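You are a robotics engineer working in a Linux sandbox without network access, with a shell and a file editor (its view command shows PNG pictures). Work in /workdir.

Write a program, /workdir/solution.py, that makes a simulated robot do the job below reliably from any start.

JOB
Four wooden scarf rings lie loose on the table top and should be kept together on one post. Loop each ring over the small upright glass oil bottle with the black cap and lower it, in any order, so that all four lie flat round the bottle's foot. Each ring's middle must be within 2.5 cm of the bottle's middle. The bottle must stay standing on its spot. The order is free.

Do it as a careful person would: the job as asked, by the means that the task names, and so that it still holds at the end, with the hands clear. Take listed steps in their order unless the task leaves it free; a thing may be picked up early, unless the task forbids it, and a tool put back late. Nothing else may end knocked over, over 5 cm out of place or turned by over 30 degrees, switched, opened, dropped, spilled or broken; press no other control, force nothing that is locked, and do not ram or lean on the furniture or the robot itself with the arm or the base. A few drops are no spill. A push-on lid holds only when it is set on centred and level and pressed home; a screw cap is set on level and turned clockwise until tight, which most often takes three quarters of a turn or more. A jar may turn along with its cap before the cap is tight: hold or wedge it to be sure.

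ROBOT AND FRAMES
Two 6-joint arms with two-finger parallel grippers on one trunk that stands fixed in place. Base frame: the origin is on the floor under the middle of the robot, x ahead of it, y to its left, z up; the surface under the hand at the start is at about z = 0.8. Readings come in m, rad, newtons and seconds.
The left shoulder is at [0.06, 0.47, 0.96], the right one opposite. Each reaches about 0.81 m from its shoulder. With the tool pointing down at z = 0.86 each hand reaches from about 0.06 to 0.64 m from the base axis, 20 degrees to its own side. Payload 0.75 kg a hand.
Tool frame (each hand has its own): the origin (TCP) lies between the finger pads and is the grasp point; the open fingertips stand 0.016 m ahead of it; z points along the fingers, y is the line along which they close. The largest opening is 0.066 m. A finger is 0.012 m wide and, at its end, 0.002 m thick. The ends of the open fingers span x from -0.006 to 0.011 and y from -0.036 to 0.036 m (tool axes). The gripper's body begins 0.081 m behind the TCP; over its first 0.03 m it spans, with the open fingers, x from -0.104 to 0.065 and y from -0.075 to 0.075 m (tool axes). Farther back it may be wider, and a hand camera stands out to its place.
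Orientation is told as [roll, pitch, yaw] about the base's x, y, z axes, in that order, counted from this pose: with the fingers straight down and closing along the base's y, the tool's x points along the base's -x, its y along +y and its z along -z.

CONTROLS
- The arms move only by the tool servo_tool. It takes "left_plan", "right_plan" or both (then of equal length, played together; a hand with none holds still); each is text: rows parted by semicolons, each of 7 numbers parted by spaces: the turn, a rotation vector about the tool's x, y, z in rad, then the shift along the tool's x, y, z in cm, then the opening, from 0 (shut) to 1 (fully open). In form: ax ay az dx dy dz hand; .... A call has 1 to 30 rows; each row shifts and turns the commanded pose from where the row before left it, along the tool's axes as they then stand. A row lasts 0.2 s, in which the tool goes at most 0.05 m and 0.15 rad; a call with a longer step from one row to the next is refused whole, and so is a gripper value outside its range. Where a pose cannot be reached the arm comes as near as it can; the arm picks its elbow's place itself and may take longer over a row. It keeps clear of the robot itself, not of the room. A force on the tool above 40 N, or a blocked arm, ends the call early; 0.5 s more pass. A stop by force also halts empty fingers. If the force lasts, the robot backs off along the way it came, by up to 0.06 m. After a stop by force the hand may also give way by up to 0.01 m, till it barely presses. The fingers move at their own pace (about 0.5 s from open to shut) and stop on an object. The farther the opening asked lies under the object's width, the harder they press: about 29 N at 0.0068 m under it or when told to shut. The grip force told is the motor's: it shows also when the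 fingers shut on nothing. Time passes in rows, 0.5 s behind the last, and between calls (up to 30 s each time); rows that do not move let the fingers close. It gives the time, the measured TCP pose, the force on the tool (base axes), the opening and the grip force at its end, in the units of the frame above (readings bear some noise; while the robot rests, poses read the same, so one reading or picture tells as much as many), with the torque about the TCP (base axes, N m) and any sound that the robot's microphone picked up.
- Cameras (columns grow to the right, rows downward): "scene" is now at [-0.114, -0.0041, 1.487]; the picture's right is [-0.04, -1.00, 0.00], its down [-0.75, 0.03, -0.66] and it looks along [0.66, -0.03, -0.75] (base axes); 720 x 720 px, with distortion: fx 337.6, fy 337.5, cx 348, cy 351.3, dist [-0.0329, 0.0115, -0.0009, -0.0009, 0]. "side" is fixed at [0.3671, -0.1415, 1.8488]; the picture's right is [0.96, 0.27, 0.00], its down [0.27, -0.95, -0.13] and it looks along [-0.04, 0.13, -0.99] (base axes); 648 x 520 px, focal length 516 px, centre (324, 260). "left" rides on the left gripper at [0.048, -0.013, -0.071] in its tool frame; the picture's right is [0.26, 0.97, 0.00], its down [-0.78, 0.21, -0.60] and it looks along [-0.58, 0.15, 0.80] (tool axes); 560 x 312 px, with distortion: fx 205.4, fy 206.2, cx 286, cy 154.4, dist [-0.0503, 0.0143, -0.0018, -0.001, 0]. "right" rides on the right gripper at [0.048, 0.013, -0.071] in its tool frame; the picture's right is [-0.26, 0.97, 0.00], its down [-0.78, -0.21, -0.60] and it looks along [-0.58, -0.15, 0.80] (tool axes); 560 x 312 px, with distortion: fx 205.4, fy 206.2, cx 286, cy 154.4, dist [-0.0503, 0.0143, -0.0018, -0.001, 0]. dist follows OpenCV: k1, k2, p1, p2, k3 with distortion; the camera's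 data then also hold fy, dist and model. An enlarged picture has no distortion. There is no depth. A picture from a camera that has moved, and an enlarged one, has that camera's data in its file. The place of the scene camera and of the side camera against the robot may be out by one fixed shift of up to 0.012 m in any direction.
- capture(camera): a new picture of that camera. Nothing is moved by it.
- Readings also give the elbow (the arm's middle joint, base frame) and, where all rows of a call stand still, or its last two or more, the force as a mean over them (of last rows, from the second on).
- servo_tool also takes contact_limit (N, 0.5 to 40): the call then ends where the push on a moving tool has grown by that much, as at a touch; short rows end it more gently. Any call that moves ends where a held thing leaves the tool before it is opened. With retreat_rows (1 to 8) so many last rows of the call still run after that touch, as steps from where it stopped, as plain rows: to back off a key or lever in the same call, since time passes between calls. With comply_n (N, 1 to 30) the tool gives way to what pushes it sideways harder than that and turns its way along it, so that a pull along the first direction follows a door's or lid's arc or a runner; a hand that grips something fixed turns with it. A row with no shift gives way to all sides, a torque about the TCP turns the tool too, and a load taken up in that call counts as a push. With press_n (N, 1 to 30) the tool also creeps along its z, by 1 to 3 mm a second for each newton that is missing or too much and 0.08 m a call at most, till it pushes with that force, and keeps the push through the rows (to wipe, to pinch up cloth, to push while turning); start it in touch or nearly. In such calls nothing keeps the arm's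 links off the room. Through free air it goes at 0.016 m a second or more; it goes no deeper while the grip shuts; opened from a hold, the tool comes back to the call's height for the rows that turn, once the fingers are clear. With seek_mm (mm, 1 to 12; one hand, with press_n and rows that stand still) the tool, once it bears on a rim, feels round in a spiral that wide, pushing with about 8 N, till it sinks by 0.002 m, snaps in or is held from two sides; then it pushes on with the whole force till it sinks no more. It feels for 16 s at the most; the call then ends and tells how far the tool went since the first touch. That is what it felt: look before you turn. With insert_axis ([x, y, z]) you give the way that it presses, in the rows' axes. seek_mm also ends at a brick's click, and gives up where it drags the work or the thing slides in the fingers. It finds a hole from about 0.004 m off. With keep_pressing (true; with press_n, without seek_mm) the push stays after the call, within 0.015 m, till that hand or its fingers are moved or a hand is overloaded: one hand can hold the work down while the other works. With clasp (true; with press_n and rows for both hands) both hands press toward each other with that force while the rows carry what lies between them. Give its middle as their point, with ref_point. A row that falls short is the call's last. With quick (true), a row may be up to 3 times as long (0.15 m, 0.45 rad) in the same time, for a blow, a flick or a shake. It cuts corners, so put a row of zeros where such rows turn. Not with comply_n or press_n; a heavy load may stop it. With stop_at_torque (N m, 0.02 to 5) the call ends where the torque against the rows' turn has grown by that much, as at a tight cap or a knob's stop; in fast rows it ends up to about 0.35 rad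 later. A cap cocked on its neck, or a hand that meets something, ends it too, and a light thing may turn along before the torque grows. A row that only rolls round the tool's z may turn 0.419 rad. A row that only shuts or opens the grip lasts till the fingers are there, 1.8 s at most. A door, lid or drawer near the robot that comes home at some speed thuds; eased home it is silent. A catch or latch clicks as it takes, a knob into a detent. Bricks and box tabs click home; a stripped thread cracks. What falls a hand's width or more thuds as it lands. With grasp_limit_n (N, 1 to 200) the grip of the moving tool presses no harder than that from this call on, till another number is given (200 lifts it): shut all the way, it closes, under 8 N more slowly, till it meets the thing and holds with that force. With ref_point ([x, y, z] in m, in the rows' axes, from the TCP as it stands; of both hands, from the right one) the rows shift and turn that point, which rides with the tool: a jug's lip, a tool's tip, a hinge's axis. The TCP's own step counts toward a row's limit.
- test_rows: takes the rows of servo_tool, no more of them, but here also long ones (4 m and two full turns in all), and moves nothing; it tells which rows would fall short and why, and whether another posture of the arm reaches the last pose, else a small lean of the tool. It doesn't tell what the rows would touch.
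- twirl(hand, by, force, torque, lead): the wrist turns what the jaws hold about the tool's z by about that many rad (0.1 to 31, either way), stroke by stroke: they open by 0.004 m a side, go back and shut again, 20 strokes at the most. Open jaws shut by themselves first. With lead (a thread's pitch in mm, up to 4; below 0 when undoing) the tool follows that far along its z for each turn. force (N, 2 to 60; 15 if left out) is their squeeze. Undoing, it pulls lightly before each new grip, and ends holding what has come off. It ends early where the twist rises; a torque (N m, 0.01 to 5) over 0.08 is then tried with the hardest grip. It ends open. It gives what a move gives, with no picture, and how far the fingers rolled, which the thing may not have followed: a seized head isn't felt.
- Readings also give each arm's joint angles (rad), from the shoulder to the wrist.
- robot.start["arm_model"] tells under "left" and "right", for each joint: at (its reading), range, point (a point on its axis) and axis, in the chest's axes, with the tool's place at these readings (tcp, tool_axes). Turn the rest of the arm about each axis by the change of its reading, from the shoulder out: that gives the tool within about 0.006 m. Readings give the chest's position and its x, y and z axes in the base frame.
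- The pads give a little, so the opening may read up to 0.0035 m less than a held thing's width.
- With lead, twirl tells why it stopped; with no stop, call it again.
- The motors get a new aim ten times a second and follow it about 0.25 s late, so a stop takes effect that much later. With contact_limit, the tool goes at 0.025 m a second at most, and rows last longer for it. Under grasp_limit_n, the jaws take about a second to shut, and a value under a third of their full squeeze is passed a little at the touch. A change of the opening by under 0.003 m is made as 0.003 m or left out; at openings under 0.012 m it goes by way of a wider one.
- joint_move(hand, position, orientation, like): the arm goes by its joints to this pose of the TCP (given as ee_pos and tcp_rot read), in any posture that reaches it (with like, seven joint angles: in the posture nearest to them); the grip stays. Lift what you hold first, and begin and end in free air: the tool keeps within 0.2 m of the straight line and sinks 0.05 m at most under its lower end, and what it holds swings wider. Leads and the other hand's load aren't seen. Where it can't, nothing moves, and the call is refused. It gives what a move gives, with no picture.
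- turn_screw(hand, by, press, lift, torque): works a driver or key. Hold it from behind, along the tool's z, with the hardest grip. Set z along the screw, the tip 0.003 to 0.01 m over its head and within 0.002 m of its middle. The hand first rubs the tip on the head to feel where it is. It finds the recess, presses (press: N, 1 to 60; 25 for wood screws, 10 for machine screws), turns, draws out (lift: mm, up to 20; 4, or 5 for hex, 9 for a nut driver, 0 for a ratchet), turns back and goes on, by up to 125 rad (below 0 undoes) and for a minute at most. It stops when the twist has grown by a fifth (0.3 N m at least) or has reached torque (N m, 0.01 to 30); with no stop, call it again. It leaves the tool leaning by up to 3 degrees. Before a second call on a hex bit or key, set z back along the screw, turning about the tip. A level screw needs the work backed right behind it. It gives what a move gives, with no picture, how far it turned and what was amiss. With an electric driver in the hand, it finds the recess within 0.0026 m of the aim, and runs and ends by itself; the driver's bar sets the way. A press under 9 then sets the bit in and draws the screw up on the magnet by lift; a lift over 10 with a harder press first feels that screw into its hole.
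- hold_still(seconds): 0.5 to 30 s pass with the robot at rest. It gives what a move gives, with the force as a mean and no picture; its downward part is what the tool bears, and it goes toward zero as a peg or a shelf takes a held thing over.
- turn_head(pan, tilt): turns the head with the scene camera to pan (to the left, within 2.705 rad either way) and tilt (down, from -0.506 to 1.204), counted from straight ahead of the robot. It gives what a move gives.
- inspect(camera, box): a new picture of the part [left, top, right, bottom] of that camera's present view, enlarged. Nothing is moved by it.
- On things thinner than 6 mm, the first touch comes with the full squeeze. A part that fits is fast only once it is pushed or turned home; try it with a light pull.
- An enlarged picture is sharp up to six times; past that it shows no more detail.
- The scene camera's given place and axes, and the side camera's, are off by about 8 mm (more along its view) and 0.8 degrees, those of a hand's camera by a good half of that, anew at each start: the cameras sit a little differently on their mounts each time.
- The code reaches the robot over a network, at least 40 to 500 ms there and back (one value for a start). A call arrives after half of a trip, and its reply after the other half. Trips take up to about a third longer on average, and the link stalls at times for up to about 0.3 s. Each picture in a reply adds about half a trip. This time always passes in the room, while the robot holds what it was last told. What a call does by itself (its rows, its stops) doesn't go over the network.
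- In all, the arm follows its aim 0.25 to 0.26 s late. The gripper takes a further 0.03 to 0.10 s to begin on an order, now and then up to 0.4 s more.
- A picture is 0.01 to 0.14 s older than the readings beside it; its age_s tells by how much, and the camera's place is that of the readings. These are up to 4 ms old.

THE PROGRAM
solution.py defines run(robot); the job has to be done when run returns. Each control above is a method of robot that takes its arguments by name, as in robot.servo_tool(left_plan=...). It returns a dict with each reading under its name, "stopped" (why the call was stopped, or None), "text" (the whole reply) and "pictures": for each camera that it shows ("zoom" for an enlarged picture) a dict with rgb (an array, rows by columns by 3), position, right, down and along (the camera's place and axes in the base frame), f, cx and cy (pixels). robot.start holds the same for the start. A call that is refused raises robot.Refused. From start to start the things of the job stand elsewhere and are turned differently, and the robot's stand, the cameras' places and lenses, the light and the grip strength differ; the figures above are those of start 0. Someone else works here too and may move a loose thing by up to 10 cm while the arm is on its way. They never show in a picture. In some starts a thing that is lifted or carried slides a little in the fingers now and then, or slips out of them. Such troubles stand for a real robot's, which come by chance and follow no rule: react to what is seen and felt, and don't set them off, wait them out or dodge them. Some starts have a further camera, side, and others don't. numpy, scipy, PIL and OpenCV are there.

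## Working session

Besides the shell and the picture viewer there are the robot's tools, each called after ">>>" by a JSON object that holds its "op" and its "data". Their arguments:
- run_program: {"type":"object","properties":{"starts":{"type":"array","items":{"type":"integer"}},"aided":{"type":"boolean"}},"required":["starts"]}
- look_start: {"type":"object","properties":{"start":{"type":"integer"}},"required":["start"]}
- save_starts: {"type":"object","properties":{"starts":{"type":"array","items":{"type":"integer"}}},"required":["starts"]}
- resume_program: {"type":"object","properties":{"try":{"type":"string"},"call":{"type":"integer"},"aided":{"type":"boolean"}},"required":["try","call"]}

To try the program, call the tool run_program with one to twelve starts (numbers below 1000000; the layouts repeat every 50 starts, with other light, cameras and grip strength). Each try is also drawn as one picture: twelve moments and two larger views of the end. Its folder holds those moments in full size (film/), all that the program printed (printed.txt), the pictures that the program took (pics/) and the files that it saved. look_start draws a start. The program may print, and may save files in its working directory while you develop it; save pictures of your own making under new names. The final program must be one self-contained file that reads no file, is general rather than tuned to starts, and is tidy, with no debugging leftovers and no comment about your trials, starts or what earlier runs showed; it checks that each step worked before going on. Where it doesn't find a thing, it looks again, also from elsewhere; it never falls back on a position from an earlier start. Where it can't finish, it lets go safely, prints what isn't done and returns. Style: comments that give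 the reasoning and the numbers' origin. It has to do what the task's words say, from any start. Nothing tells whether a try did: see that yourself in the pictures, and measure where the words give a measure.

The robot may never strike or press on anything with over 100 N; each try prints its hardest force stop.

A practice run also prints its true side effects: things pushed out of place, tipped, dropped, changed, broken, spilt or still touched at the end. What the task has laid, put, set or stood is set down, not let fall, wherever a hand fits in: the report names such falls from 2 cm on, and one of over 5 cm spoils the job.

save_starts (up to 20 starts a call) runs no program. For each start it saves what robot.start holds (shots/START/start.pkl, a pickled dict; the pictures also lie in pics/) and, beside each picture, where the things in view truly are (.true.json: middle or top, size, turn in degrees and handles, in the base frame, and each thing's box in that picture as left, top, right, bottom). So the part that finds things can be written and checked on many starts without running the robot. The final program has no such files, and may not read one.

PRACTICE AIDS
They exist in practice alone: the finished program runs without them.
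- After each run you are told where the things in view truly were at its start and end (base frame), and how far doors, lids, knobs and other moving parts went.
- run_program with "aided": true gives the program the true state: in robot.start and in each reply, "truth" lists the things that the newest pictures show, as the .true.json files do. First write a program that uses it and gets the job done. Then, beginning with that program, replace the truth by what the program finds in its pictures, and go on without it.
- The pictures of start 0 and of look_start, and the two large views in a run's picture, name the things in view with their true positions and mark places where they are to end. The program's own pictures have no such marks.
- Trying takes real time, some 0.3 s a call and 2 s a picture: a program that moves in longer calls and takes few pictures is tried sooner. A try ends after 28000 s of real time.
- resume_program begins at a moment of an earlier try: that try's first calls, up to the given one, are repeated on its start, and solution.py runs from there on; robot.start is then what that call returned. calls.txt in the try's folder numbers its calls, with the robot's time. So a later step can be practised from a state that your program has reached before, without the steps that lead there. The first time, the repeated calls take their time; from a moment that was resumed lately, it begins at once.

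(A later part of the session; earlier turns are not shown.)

View /workdir/dev/m1.png

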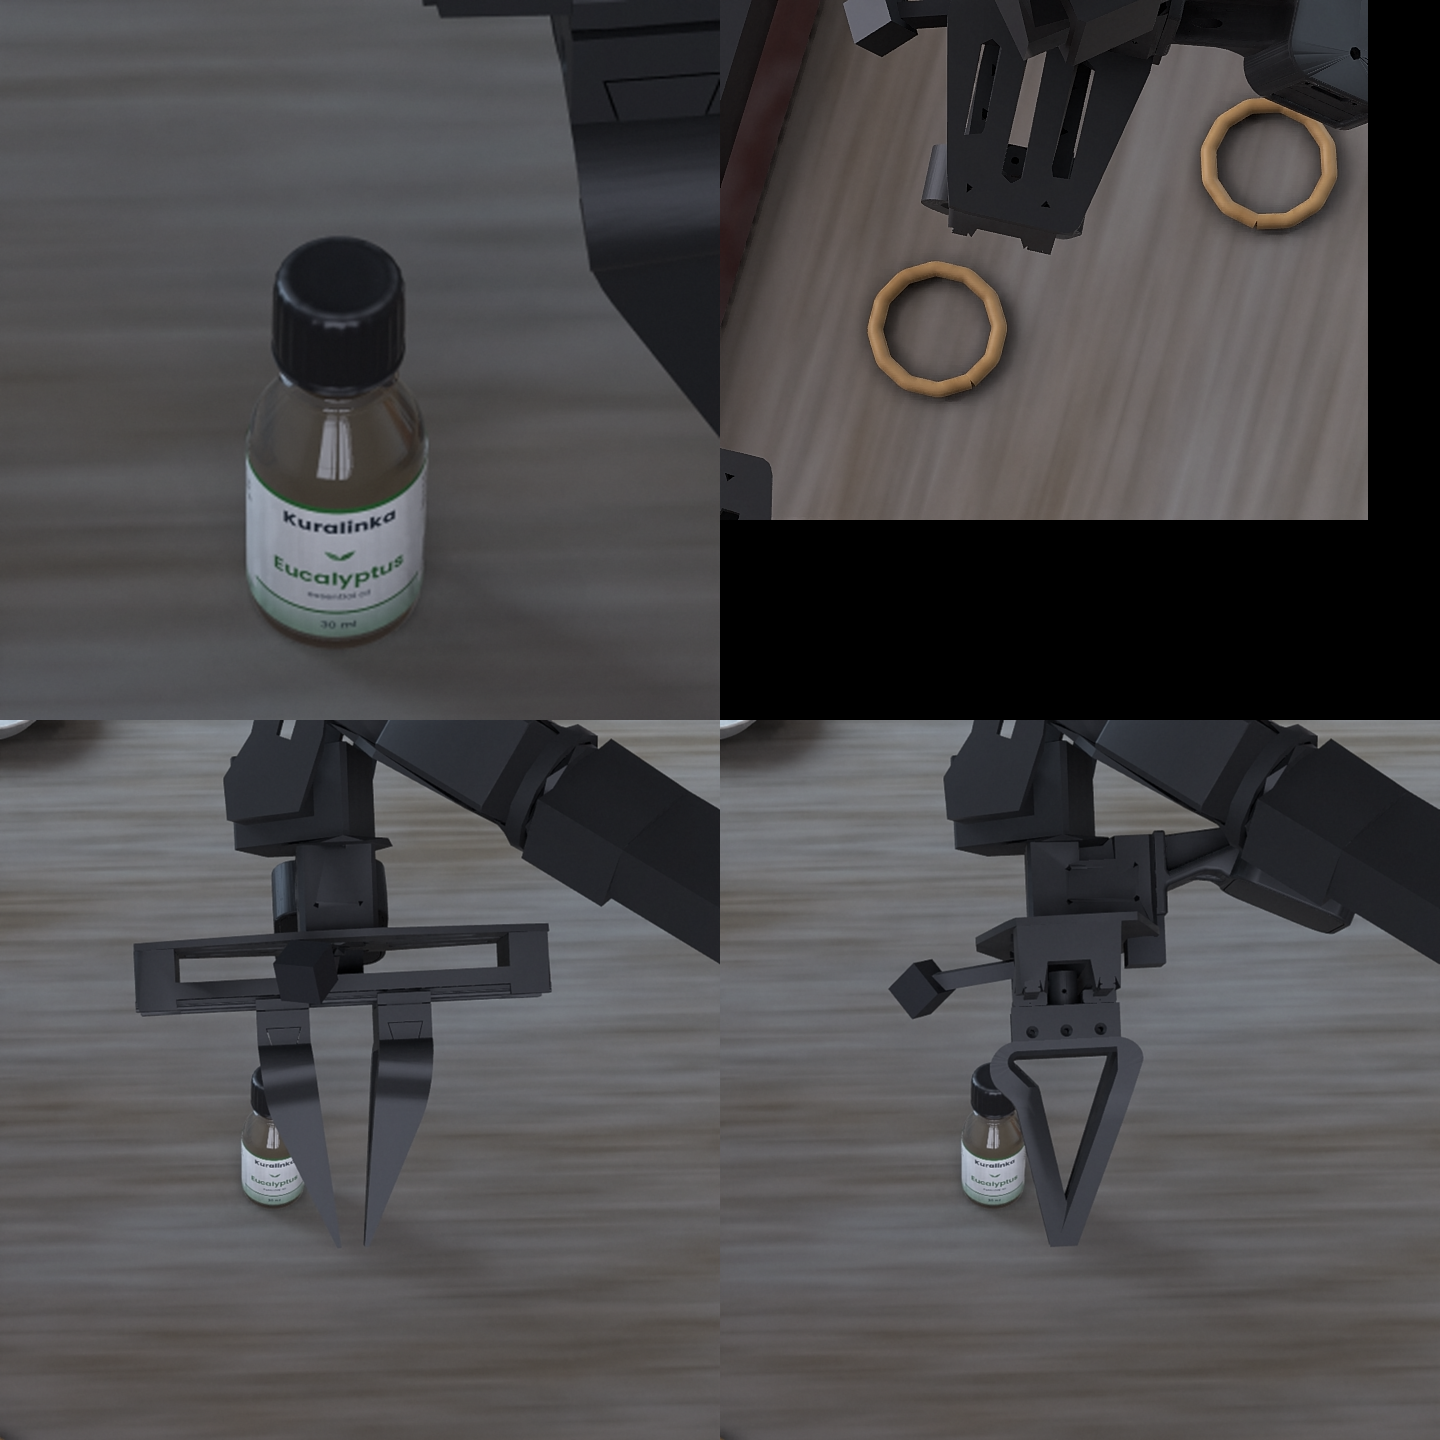

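View /workdir/dev/m2.png

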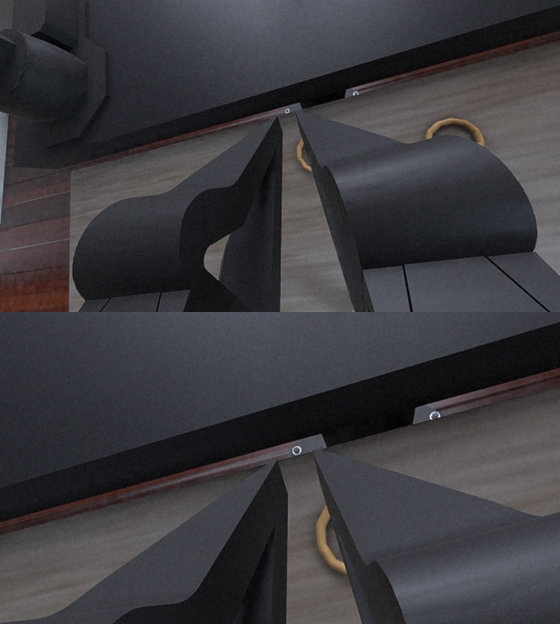

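```bash
cd /workdir; cat > dev/base.py <<'E'
import numpy as np, time, pickle
from scipy.spatial.transform import Rotation as Rot
R0=np.diag([-1.,1,-1])
LOG=[]
def pose(r,h):
    return np.array(r[h+'_ee_pos']), Rot.from_euler('xyz',r[h+'_tcp_rot']).as_matrix()@R0
class A:
    def __init__(s,robot,h):
        s.robot=robot;s.h=h;s.p,s.R=pose(robot.start,h);s.g=1;s.r=robot.start
        s.sh=np.array([0.06,0.47 if h=='left' else -0.47,0.96])
    def go(s,p1,Rb=None,g=None,step=0.03,ang=0.12,hold=2,tag='',**kw):
        if Rb is None: Rb=s.R
        if g is None: g=s.g
        p1=np.array(p1,float)
        rv=Rot.from_matrix(s.R.T@Rb).as_rotvec()
        n=int(max(1,np.ceil(np.linalg.norm(p1-s.p)/step),np.ceil(np.linalg.norm(rv)/ang)))
        out=[];R=s.R
        for i in range(n):
            d=R.T@(p1-s.p)/n*100
            out.append(' '.join('%.5f'%v for v in [*(rv/n),*d,g]))
            R=R@Rot.from_rotvec(rv/n).as_matrix()
        out+=['0 0 0 0 0 0 %.3f'%g]*hold
        for k in range(0,len(out),30):
            r=s.robot.servo_tool(**{s.h+'_plan':'; '.join(out[k:k+30])},**kw)
        s.p=p1;s.R=Rb;s.g=g;s.r=r
        LOG.append(dict(kind='move',h=s.h,p=p1,R=Rb,g=g,r=r,tag=tag))
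        p,R=pose(r,s.h)
        print(s.h,tag,r['clock'],'cmd',p1.round(4),'err',((p-p1)*1000).round(1),np.degrees(Rot.from_matrix(R@Rb.T).as_rotvec()).round(1),'F',r[s.h+'_wrist_force'],'w',r[s.h+'_grip_width'],r[s.h+'_grasp_force'],r['stopped'])
        return r
    def look(s,tag='',cam=None,box=None):
        cam=cam or s.h
        r=s.robot.capture(camera=cam) if box is None else s.robot.inspect(camera=cam,box=box)
        LOG.append(dict(kind='pic',h=s.h,cam=cam,r=s.r,pic=list(r['pictures'].values())[0],truth=r.get('truth'),tag=tag,box=box))
        return LOG[-1]['pic']
    def lean(s,target,t,side,az=0):
        u=np.array(target)-s.sh;u[2]=0;u/=np.linalg.norm(u);u=Rot.from_euler('z',az).apply(u)
        up=np.array([0,0,1.])
        z=u*np.sin(t)-up*np.cos(t); y=side*(u*np.cos(t)+up*np.sin(t))
        return u,np.c_[np.cross(y,z),y,z]
def save(robot):
    pickle.dump(dict(start=robot.start,log=LOG),open('log.pkl','wb'))
def zoombox(pic,X,half):
    d=np.array(X)-pic['position'];z=d@pic['along']
    u=pic['cx']+pic['f']*(d@pic['right'])/z;v=pic['cy']+pic['f']*(d@pic['down'])/z
    h=half*pic['f']/z
    return [int(u-h),int(v-h),int(u+h),int(v+h)]
E
cat dev/base.py > solution.py; cat >> solution.py <<'E'
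def run(robot):
    rng=np.random.default_rng(0)
    T=robot.start['truth']
    B=np.array([t['centre'] for t in T if 'bottle' in t['name']][0]); B[2]=0.8
    rings=[np.array(t['centre']) for t in T if 'ring' in t['name']]
    arms={h:A(robot,h) for h in ('left','right')}
    for h,a in arms.items():
        a.look('open')
        a.go([0.25,0.4*np.sign(a.sh[1]),1.05],R0,tag='park')
    for h,a in arms.items():
        sg=np.sign(a.sh[1])
        ring=min(rings,key=lambda c:np.linalg.norm(c-a.sh))
        for side in (-sg,sg):
            u,R=a.lean(B,np.radians(28),side)
            tip=B-0.028*u+[0,0,0.125]
            a.go(a.p,R,tag='turn',g=0.12)
            a.go(tip-0.016*R[:,2],R,tag='overB'); a.look('overB')
            c=a.p.copy()
            if side==-sg:
              for k in range(14):
                a.go(c+rng.normal(0,1,3)*[0.012,0.012,0.008]+[0,0,0.015],Rot.from_rotvec(rng.normal(0,0.04,3)).as_matrix()@R,tag='rand')
                if k%4==0: a.look('rand')
            u,R=a.lean(ring,np.radians(20),side)
            tip=ring-0.028*u+[0,0,0.125]
            a.go(tip-0.016*R[:,2],R,g=0.4,tag='overR'); a.look('overR')
            for dz in (0.05,0.04):
                a.go(a.p-[0,0,dz],tag='down'); a.look('down')
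            a.look('zoom',box=[130,0,450,200])
            a.go(a.p+[0,0,0.15],tag='up')
        a.go([0.25,0.4*sg,1.05],R0,tag='park')
    save(robot)
E
```

```text
(no output)
```

>>> {"op": "run_program", "data": {"starts": [0,2], "aided": true}}

```text
start 0: the program ran to its end; ended at 110 s after 86 calls; force stops 0; side effects: none; picture: runs/005_start0/film.png
truly, at the start (base frame, m): wooden scarf ring middle [0.418, 0.232, 0.803], turned -87.0 degrees; sorting table top [0.805, 0.375, 0.8], turned -90.0 degrees; wooden scarf ring middle [0.487, -0.313, 0.803], turned 115.0 degrees; wooden scarf ring middle [0.27, -0.044, 0.803], turned 6.0 degrees; wooden scarf ring middle [0.295, 0.117, 0.803], turned -43.0 degrees; lid middle [0.475, -0.03, 0.874], turned -90.0 degrees; oil dropper bottle middle [0.475, -0.03, 0.84], turned -90.0 degrees
truly, at the end (base frame, m): wooden scarf ring middle [0.418, 0.232, 0.803], turned -87.0 degrees; sorting table top [0.805, 0.375, 0.8], turned -90.0 degrees; wooden scarf ring middle [0.487, -0.313, 0.803], turned 115.0 degrees; wooden scarf ring middle [0.27, -0.044, 0.803], turned 6.0 degrees; wooden scarf ring middle [0.295, 0.117, 0.803], turned -43.0 degrees; lid middle [0.475, -0.03, 0.874], turned -90.0 degrees; oil dropper bottle middle [0.475, -0.03, 0.84], turned -90.0 degrees
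] w 0.0072 0.1 None
right rand 78.3 cmd [ 0.459  -0.0649  0.9655] err [-1.6 -0.9 -0.2] [-0.   0.2 -0. ] F [-13.6, -12.8, -5.2] w 0.0072 0.0 None
right rand 79.7 cmd [ 0.4601 -0.0457  0.9547] err [ 0.8 -2.   3. ] [ 0.5  0.4 -0. ] F [-15.4, -18.3, -4.1] w 0.0072 0.1 None
right rand 81.0 cmd [ 0.4336 -0.0527  0.9496] err [  2.2   1.4 -13.9] [-1.1  1.4 -0.5] F [16.6, 16.7, -0.1] w 0.0072 0.1 None
right rand 82.4 cmd [ 0.4549 -0.04    0.954 ] err [-1.4  1.2  3.4] [ 0.3 -0.   0.1] F [-16.9, -16.3, -4.1] w 0.0072 0.1 None
right rand 84.0 cmd [ 0.4223 -0.0411  0.9568] err [  2.2   0.5 -15. ] [-1.2  1.4 -0.1] F [16.0, 18.3, -0.8] w 0.0072 0.1 None
right rand 85.4 cmd [ 0.4545 -0.0601  0.9389] err [0.2 2.  3.6] [0.2 0.3 0.1] F [1.8, 4.5, 4.7] w 0.0072 0.1 None
right rand 86.7 cmd [ 0.4472 -0.0548  0.9473] err [ 0.1 -2.1 -0.6] [ 0.1  0.4 -0.1] F [-12.1, -14.2, -3.9] w 0.0072 0.1 None
right rand 87.9 cmd [ 0.4542 -0.0571  0.9446] err [-2.1  0.3  3.7] [ 0.4  0.2 -0.1] F [-15.3, -15.8, -3.6] w 0.0072 0.0 None
right rand 89.3 cmd [ 0.4443 -0.0587  0.9687] err [  1.5   0.3 -14.7] [-1.1  1.2  0. ] F [17.0, 18.4, 1.2] w 0.0072 0.1 None
right overR 92.1 cmd [ 0.4556 -0.3246  0.943 ] err [ 0.2  1.  -9.1] [0.1 1.3 0.3] F [15.6, 6.7, 0.5] w 0.0261 0.0 None
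right down 93.7 cmd [ 0.4556 -0.3246  0.893 ] err [2.3 1.9 6.3] [ 0.8 -0.6  0. ] F [3.8, 0.6, 7.4] w 0.0261 0.0 None
right down 95.4 cmd [ 0.4556 -0.3246  0.853 ] err [3.  2.5 6.8] [ 0.8 -0.6  0. ] F [2.8, 0.9, 7.6] w 0.0261 0.1 None
right up 97.7 cmd [ 0.4556 -0.3246  1.003 ] err [ -2.5   0.2 -13.5] [0.1 1.9 0. ] F [0.6, 0.8, -9.7] w 0.0261 0.0 None
right turn 101.6 cmd [ 0.4556 -0.3246  1.003 ] err [ 2.2 -1.  -0. ] [-18.2 -12.9  50.6] F [7.8, 2.8, 4.9] w 0.0083 0.2 None
right overB 102.4 cmd [ 0.4506 -0.0558  0.9391] err [  -3. -264.   45.] [-17.6 -12.1  50.7] F [17.1, 2.9, 1.7] w 0.0083 0.0 None
right overR 103.6 cmd [ 0.4556 -0.3246  0.943 ] err [ 22.2 -23.8  68.2] [-14.2 -14.1  73.9] F [-16.2, -1.6, -6.7] w 0.0263 0.0 None
right down 105.2 cmd [ 0.4556 -0.3246  0.893 ] err [ 41.9 -25.5  74.7] [-14.3 -14.8  73.5] F [3.8, 0.5, 7.9] w 0.0263 0.1 None
right down 106.8 cmd [ 0.4556 -0.3246  0.853 ] err [ 55.3 -26.3  76.6] [-14.2 -14.8  73.6] F [2.0, 2.4, 6.0] w 0.0263 0.1 None
right up 108.6 cmd [ 0.4556 -0.3246  1.003 ] err [ 19.  -26.4   8.9] [-12.7 -12.9  73.9] F [0.0, -0.2, -9.6] w 0.0263 0.1 None
right park 109.5 cmd [ 0.25 -0.4   1.05] err [224.6  47.6 -37.7] [  23.3   25.8 -169.3] F [-0.7, 0.3, -9.1] w 0.0263 0.1 None

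start 2: the program ran to its end; ended at 106 s after 86 calls; force stops 0; side effects: none; picture: runs/005_start2/film.png
truly, at the start (base frame, m): wooden scarf ring middle [0.47, 0.246, 0.803], turned -91.0 degrees; sorting table top [0.805, 0.425, 0.8], turned -90.0 degrees; wooden scarf ring middle [0.456, -0.101, 0.803], turned 161.0 degrees; wooden scarf ring middle [0.247, -0.006, 0.803], turned -22.0 degrees; wooden scarf ring middle [0.34, 0.215, 0.803], turned -114.0 degrees; lid middle [0.475, 0.02, 0.874], turned -90.0 degrees; oil dropper bottle middle [0.475, 0.02, 0.84], turned -90.0 degrees; right table drawer middle [0.388, -0.112, 0.676], slid to 0.0 (shut 0.0, open 0.3); middle table drawer middle [0.389, 0.425, 0.676], slid to 0.0 (shut 0.0, open 0.3)
truly, at the end (base frame, m): wooden scarf ring middle [0.47, 0.246, 0.803], turned -91.0 degrees; sorting table top [0.805, 0.425, 0.8], turned -90.0 degrees; wooden scarf ring middle [0.456, -0.101, 0.803], turned 161.0 degrees; wooden scarf ring middle [0.247, -0.006, 0.803], turned -22.0 degrees; wooden scarf ring middle [0.34, 0.215, 0.803], turned -114.0 degrees
truly, parts that move: right table drawer slides from 0 (shut) to 300 (open) mm: 0 at the start, 0 to 0 on the way, 0 at the end; middle table drawer slides from 0 (shut) to 300 (open) mm: 0 at the start, 0 to 0 on the way, 0 at the end
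err [  2.   -1.6 -14.5] [-1.3  1.2 -0. ] F [16.4, 19.8, 1.4] w 0.0073 0.1 None
right rand 65.9 cmd [ 0.4604 -0.0162  0.9655] err [-2.8 -0.8  2.2] [0.3 0.3 0.1] F [-16.6, -17.5, -5.4] w 0.0073 0.1 None
right rand 67.3 cmd [0.4615 0.003  0.9547] err [-1.1 -2.1  2.8] [0.2 0.5 0.1] F [-17.2, -22.6, -6.9] w 0.0073 0.1 None
right rand 68.5 cmd [ 0.435  -0.004   0.9496] err [ -0.2  -0.3 -15.4] [-1.3  1.1  0.1] F [17.7, 21.3, 1.0] w 0.0073 0.0 None
right rand 69.8 cmd [0.4564 0.0088 0.954 ] err [-2.7 -1.3  4.5] [0.3 0.3 0.2] F [-18.1, -19.8, -5.6] w 0.0073 0.0 None
right rand 71.3 cmd [0.4237 0.0076 0.9568] err [ -1.3  -0.  -13. ] [-1.2  1.2  0.1] F [17.5, 21.5, 1.5] w 0.0073 0.1 None
right rand 72.6 cmd [ 0.4559 -0.0114  0.9389] err [-2.   1.   2.7] [0.  0.5 0.2] F [4.7, 5.8, 3.6] w 0.0073 0.0 None
right rand 73.8 cmd [ 0.4486 -0.0061  0.9473] err [-1.8 -1.9  3.5] [ 0.2  0.2 -0.1] F [-15.2, -18.3, -4.8] w 0.0073 0.0 None
right rand 75.0 cmd [ 0.4557 -0.0084  0.9446] err [-3.2 -0.   4.1] [0.3 0.3 0.3] F [-18.5, -21.0, -6.4] w 0.0073 0.1 None
right rand 76.2 cmd [ 0.4457 -0.0099  0.9687] err [  1.9   0.2 -13.6] [-1.2  1.2  0.2] F [18.0, 21.9, 1.7] w 0.0073 0.1 None
right overR 78.8 cmd [ 0.2345 -0.037   0.943 ] err [ 2.1 -0.3 -5. ] [-1.1  0.1 -0.2] F [7.2, 16.9, 1.6] w 0.0264 0.0 None
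right down 80.2 cmd [ 0.2345 -0.037   0.893 ] err [ 1.2 -0.2  8.2] [ 0.8 -0.6 -0.2] F [1.8, 3.1, 7.0] w 0.0264 0.1 None
right down 81.7 cmd [ 0.2345 -0.037   0.853 ] err [1.5 1.9 7.7] [ 0.7 -0.6 -0.2] F [2.1, 4.3, 7.1] w 0.0264 0.0 None
right up 83.9 cmd [ 0.2345 -0.037   1.003 ] err [ -1.1  -2.9 -10.5] [-1.4  0.1 -0.2] F [-1.8, -2.0, -10.1] w 0.0264 0.0 None
right turn 89.6 cmd [ 0.2345 -0.037   1.003 ] err [ 0.3  2.6 -5.2] [-0.9  0.3 -0.2] F [4.3, 17.8, 2.1] w 0.0086 0.0 None
right overB 92.2 cmd [ 0.452  -0.0071  0.9391] err [-2.7  0.8  5.1] [0.3 0.  0.1] F [-16.0, -19.7, -4.8] w 0.0086 0.0 None
right overR 94.8 cmd [ 0.2345 -0.037   0.943 ] err [ 0.8  1.2 -5.5] [-0.7 -0.   0.1] F [6.6, 16.3, -0.9] w 0.0267 0.1 None
right down 96.3 cmd [ 0.2345 -0.037   0.893 ] err [ 0.3  0.  10.2] [ 0.7 -0.6  0. ] F [0.6, 4.0, 7.4] w 0.0267 0.0 None
right down 97.7 cmd [ 0.2345 -0.037   0.853 ] err [ 1.   1.8 11.3] [ 0.8 -0.6  0.1] F [0.7, 3.9, 6.4] w 0.0267 0.0 None
right up 99.9 cmd [ 0.2345 -0.037   1.003 ] err [ 0.9 -1.2 -8.3] [-1.5  0.2  0.1] F [-1.1, -2.7, -10.1] w 0.0267 0.1 None
right park 105.7 cmd [ 0.25 -0.4   1.05] err [ 1.  -0.3  0.3] [0.6 0.2 0.2] F [6.8, 3.8, 1.4] w 0.0267 0.2 None
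```

```bash
cd /workdir; cut -c1-170 runs/005_start0/printed.txt | head -60; cat > dev/showlog.py <<'E'
import pickle,sys,cv2,numpy as np
L=pickle.load(open(sys.argv[1]+'/log.pkl','rb'))['log']
P=[l for l in L if l['kind']=='pic']
sel=eval(sys.argv[3]) if len(sys.argv)>3 else range(len(P))
ims=[]
for i in sel:
    l=P[i]; im=l['pic']['rgb'][...,::-1].copy()
    if im.shape[:2]!=(312,560):
        o=np.zeros((312,560,3),np.uint8); o[:,:312]=cv2.resize(im,(312,312),interpolation=cv2.INTER_AREA); im=o
    cv2.putText(im,f"{i} {l['h']} {l['tag']}",(5,20),0,0.6,(0,255,255),2); ims.append(im)
while len(ims)%3: ims.append(ims[0]*0)
cv2.imwrite(sys.argv[2],np.vstack([np.hstack(ims[k:k+3]) for k in range(0,len(ims),3)]))
print(len(P))
E
python3 dev/showlog.py runs/005_start2 dev/m1.png "[2,3,7,8,9,10,11,12,13,14,15,16]"
```

```text
left park 3.0 cmd [0.25 0.4  1.05] err [ 2.9 -0.3  0.5] [-0.4 -0.   0.1] F [9.2, -6.0, 4.9] w 0.066 0.0 None
right park 6.2 cmd [ 0.25 -0.4   1.05] err [3.6 0.9 0.1] [ 0.5  0.1 -0.1] F [11.5, 5.6, 5.2] w 0.066 0.1 None
left turn 8.8 cmd [0.25 0.4  1.05] err [0.5 0.2 0.1] [-0.8  0.  -0.4] F [8.7, -0.9, 6.4] w 0.0087 0.0 None
left overB 13.1 cmd [ 0.4523 -0.0027  0.9391] err [1.7 0.5 2.2] [-0.2 -0.   0.1] F [-15.4, 18.3, -3.1] w 0.0087 0.0 None
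left rand 14.5 cmd [ 0.4538 -0.0043  0.9593] err [ 1.5  0.8 -5.4] [ 0.4  0.4 -0. ] F [-7.8, 10.6, -4.2] w 0.0087 0.1 None
left rand 15.9 cmd [0.468  0.0087 0.9485] err [ -0.8  -1.4 -17.7] [1.3 1.2 0.1] F [16.7, -18.6, 1.7] w 0.0087 0.1 None
left rand 17.3 cmd [ 0.4244 -0.0053  0.9442] err [  2.4   1.6 -15.5] [1.  0.9 0. ] F [15.7, -18.6, 0.6] w 0.0087 0.0 None
left rand 18.7 cmd [0.4573 0.0098 0.9531] err [-0.5  0.2  3. ] [-0.3  0.1  0.2] F [-15.6, 18.1, -4.5] w 0.0087 0.1 None
left rand 20.0 cmd [ 0.4632 -0.0015  0.9482] err [-0.6 -0.1  6.9] [ 0.  -0.  -0.1] F [-4.6, 5.0, 2.3] w 0.0087 0.0 None
left rand 21.4 cmd [ 0.4402 -0.0052  0.9529] err [ 2.1  1.4 -3.8] [-0.1  0.3  0.1] F [-4.9, 7.0, -3.1] w 0.0087 0.0 None
left rand 22.6 cmd [ 0.4445 -0.0042  0.9604] err [1.9 1.2 0. ] [ 0.1  0.3 -0.2] F [-12.7, 18.4, -6.1] w 0.0087 0.1 None
left rand 24.0 cmd [0.4685 0.0067 0.9562] err [-0.8 -0.6  3. ] [-0.3 -0.1 -0.1] F [-17.8, 18.6, -4.6] w 0.0087 0.2 None
left rand 25.2 cmd [0.4739 0.0131 0.957 ] err [  0.1  -1.7 -17.2] [1.3 1.6 0.1] F [18.8, -20.6, 0.7] w 0.0087 0.1 None
left rand 26.8 cmd [0.4369 0.0021 0.9576] err [  2.8   0.3 -17.4] [1.1 1.3 0.1] F [16.1, -19.5, 0.4] w 0.0087 0.0 None
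left rand 28.1 cmd [ 0.4471 -0.0167  0.968 ] err [-1.9  0.7  2.5] [-0.2 -0.1 -0.1] F [-16.3, 19.3, -5.0] w 0.0087 0.0 None
left rand 29.5 cmd [0.4713 0.0132 0.9592] err [ -0.3  -0.3 -17.5] [ 1.3  1.5 -0.1] F [17.0, -19.3, 1.3] w 0.0087 0.1 None
left rand 30.7 cmd [ 0.4644 -0.0101  0.9687] err [0.5 2.9 3.4] [-0.1 -0.1 -0.1] F [-11.2, 16.3, -3.5] w 0.0087 0.1 None
left rand 32.3 cmd [0.4529 0.0214 0.9556] err [ -0.5  -2.9 -14.8] [ 1.1  1.2 -0.1] F [15.9, -19.0, 0.8] w 0.0087 0.1 None
left overR 35.0 cmd [0.2765 0.1449 0.943 ] err [ 1.7 -1.2 -3.9] [0.5 0.2 0.2] F [9.6, -11.9, -1.8] w 0.0267 0.0 None
left down 36.6 cmd [0.2765 0.1449 0.893 ] err [ 1.3 -0.7  6.4] [-0.7 -0.6  0.2] F [0.8, -1.7, 7.1] w 0.0267 0.0 None
left down 38.2 cmd [0.2765 0.1449 0.853 ] err [ 2.  -2.8  5.9] [-0.7 -0.6  0.2] F [2.7, -2.2, 7.7] w 0.0267 0.1 None
left up 40.6 cmd [0.2765 0.1449 1.003 ] err [ 0.1  0.6 -8.5] [1.1 0.5 0. ] F [-0.4, -0.1, -9.4] w 0.0267 0.1 None
left turn 46.8 cmd [0.2765 0.1449 1.003 ] err [ 0.3 -1.4 -3.8] [ 0.4  0.3 -0. ] F [6.3, -11.9, 1.9] w 0.0075 0.0 None
left overB 49.4 cmd [ 0.4523 -0.0027  0.9391] err [-2.9  0.1  1.3] [-0.2  0.1 -0. ] F [-16.2, 17.5, -3.3] w 0.0075 0.0 None
left overR 52.2 cmd [0.2765 0.1449 0.943 ] err [ 3.5 -1.2 -4. ] [0.4 0.1 0.3] F [9.5, -10.9, -1.4] w 0.0265 0.0 None
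left down 53.9 cmd [0.2765 0.1449 0.893 ] err [ 2.7 -2.9  8.1] [-0.7 -0.6  0.2] F [2.2, -1.6, 7.0] w 0.0265 0.0 None
left down 55.7 cmd [0.2765 0.1449 0.853 ] err [ 3.5 -3.8  7.2] [-0.7 -0.6  0.1] F [2.1, -2.3, 6.5] w 0.0265 0.2 None
left up 58.1 cmd [0.2765 0.1449 1.003 ] err [ 0.7  0.1 -8.4] [1.  0.4 0.2] F [0.4, 0.2, -9.0] w 0.0265 0.0 None
left park 63.5 cmd [0.25 0.4  1.05] err [ 1.3 -1.5 -0.7] [-0.6  0.1 -0.3] F [6.9, -4.7, 1.2] w 0.0265 0.0 None
right turn 66.1 cmd [ 0.25 -0.4   1.05] err [-0.3  0.2  0.5] [0.7 0.5 0.6] F [9.5, 0.7, 7.8] w 0.0072 0.0 None
right overB 70.0 cmd [ 0.4506 -0.0558  0.9391] err [-0.4 -3.9  1.3] [0.2 0.2 0. ] F [-14.3, -16.7, -2.3] w 0.0072 0.2 None
right rand 71.4 cmd [ 0.4353 -0.0483  0.9588] err [  2.5  -2.3 -15.8] [-0.9  1.2 -0.5] F [15.7, 17.3, 0.1] w 0.0072 0.1 None
right rand 72.8 cmd [ 0.4472 -0.0369  0.9507] err [-0.3 -3.6  2.4] [ 0.4  0.1 -0. ] F [-14.7, -17.8, -4.4] w 0.0072 0.0 None
right rand 74.0 cmd [ 0.4526 -0.0629  0.9434] err [ 0.1  0.8 -9.4] [-0.3  1.1  0.1] F [13.2, 13.6, 2.7] w 0.0072 0.0 None
right rand 75.3 cmd [ 0.4487 -0.0687  0.9611] err [  2.4  -0.5 -16.1] [-0.9  1.8 -0.2] F [17.4, 16.7, 1.3] w 0.0072 0.2 None
right rand 76.7 cmd [ 0.4236 -0.0512  0.9495] err [  2.   -0.2 -14.9] [-1.2  1.2 -0.1] F [14.6, 16.6, -0.4] w 0.0072 0.1 None
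right rand 78.3 cmd [ 0.459  -0.0649  0.9655] err [-1.6 -0.9 -0.2] [-0.   0.2 -0. ] F [-13.6, -12.8, -5.2] w 0.0072 0.0 None
right rand 79.7 cmd [ 0.4601 -0.0457  0.9547] err [ 0.8 -2.   3. ] [ 0.5  0.4 -0. ] F [-15.4, -18.3, -4.1] w 0.0072 0.1 None
right rand 81.0 cmd [ 0.4336 -0.0527  0.9496] err [  2.2   1.4 -13.9] [-1.1  1.4 -0.5] F [16.6, 16.7, -0.1] w 0.0072 0.1 None
right rand 82.4 cmd [ 0.4549 -0.04    0.954 ] err [-1.4  1.2  3.4] [ 0.3 -0.   0.1] F [-16.9, -16.3, -4.1] w 0.0072 0.1 None
right rand 84.0 cmd [ 0.4223 -0.0411  0.9568] err [  2.2   0.5 -15. ] [-1.2  1.4 -0.1] F [16.0, 18.3, -0.8] w 0.0072 0.1 None
right rand 85.4 cmd [ 0.4545 -0.0601  0.9389] err [0.2 2.  3.6] [0.2 0.3 0.1] F [1.8, 4.5, 4.7] w 0.0072 0.1 None
right rand 86.7 cmd [ 0.4472 -0.0548  0.9473] err [ 0.1 -2.1 -0.6] [ 0.1  0.4 -0.1] F [-12.1, -14.2, -3.9] w 0.0072 0.1 None
right rand 87.9 cmd [ 0.4542 -0.0571  0.9446] err [-2.1  0.3  3.7] [ 0.4  0.2 -0.1] F [-15.3, -15.8, -3.6] w 0.0072 0.0 None
right rand 89.3 cmd [ 0.4443 -0.0587  0.9687] err [  1.5   0.3 -14.7] [-1.1  1.2  0. ] F [17.0, 18.4, 1.2] w 0.0072 0.1 None
right overR 92.1 cmd [ 0.4556 -0.3246  0.943 ] err [ 0.2  1.  -9.1] [0.1 1.3 0.3] F [15.6, 6.7, 0.5] w 0.0261 0.0 None
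right down 93.7 cmd [ 0.4556 -0.3246  0.893 ] err [2.3 1.9 6.3] [ 0.8 -0.6  0. ] F [3.8, 0.6, 7.4] w 0.0261 0.0 None
right down 95.4 cmd [ 0.4556 -0.3246  0.853 ] err [3.  2.5 6.8] [ 0.8 -0.6  0. ] F [2.8, 0.9, 7.6] w 0.0261 0.1 None
right up 97.7 cmd [ 0.4556 -0.3246  1.003 ] err [ -2.5   0.2 -13.5] [0.1 1.9 0. ] F [0.6, 0.8, -9.7] w 0.0261 0.0 None
right turn 101.6 cmd [ 0.4556 -0.3246  1.003 ] err [ 2.2 -1.  -0. ] [-18.2 -12.9  50.6] F [7.8, 2.8, 4.9] w 0.0083 0.2 None
right overB 102.4 cmd [ 0.4506 -0.0558  0.9391] err [  -3. -264.   45.] [-17.6 -12.1  50.7] F [17.1, 2.9, 1.7] w 0.0083 0.0 None
right overR 103.6 cmd [ 0.4556 -0.3246  0.943 ] err [ 22.2 -23.8  68.2] [-14.2 -14.1  73.9] F [-16.2, -1.6, -6.7] w 0.0263 0.0 None
right down 105.2 cmd [ 0.4556 -0.3246  0.893 ] err [ 41.9 -25.5  74.7] [-14.3 -14.8  73.5] F [3.8, 0.5, 7.9] w 0.0263 0.1 None
right down 106.8 cmd [ 0.4556 -0.3246  0.853 ] err [ 55.3 -26.3  76.6] [-14.2 -14.8  73.6] F [2.0, 2.4, 6.0] w 0.0263 0.1 None
right up 108.6 cmd [ 0.4556 -0.3246  1.003 ] err [ 19.  -26.4   8.9] [-12.7 -12.9  73.9] F [0.0, -0.2, -9.6] w 0.0263 0.1 None
right park 109.5 cmd [ 0.25 -0.4   1.05] err [224.6  47.6 -37.7] [  23.3   25.8 -169.3] F [-0.7, 0.3, -9.1] w 0.0263 0.1 None
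30
```

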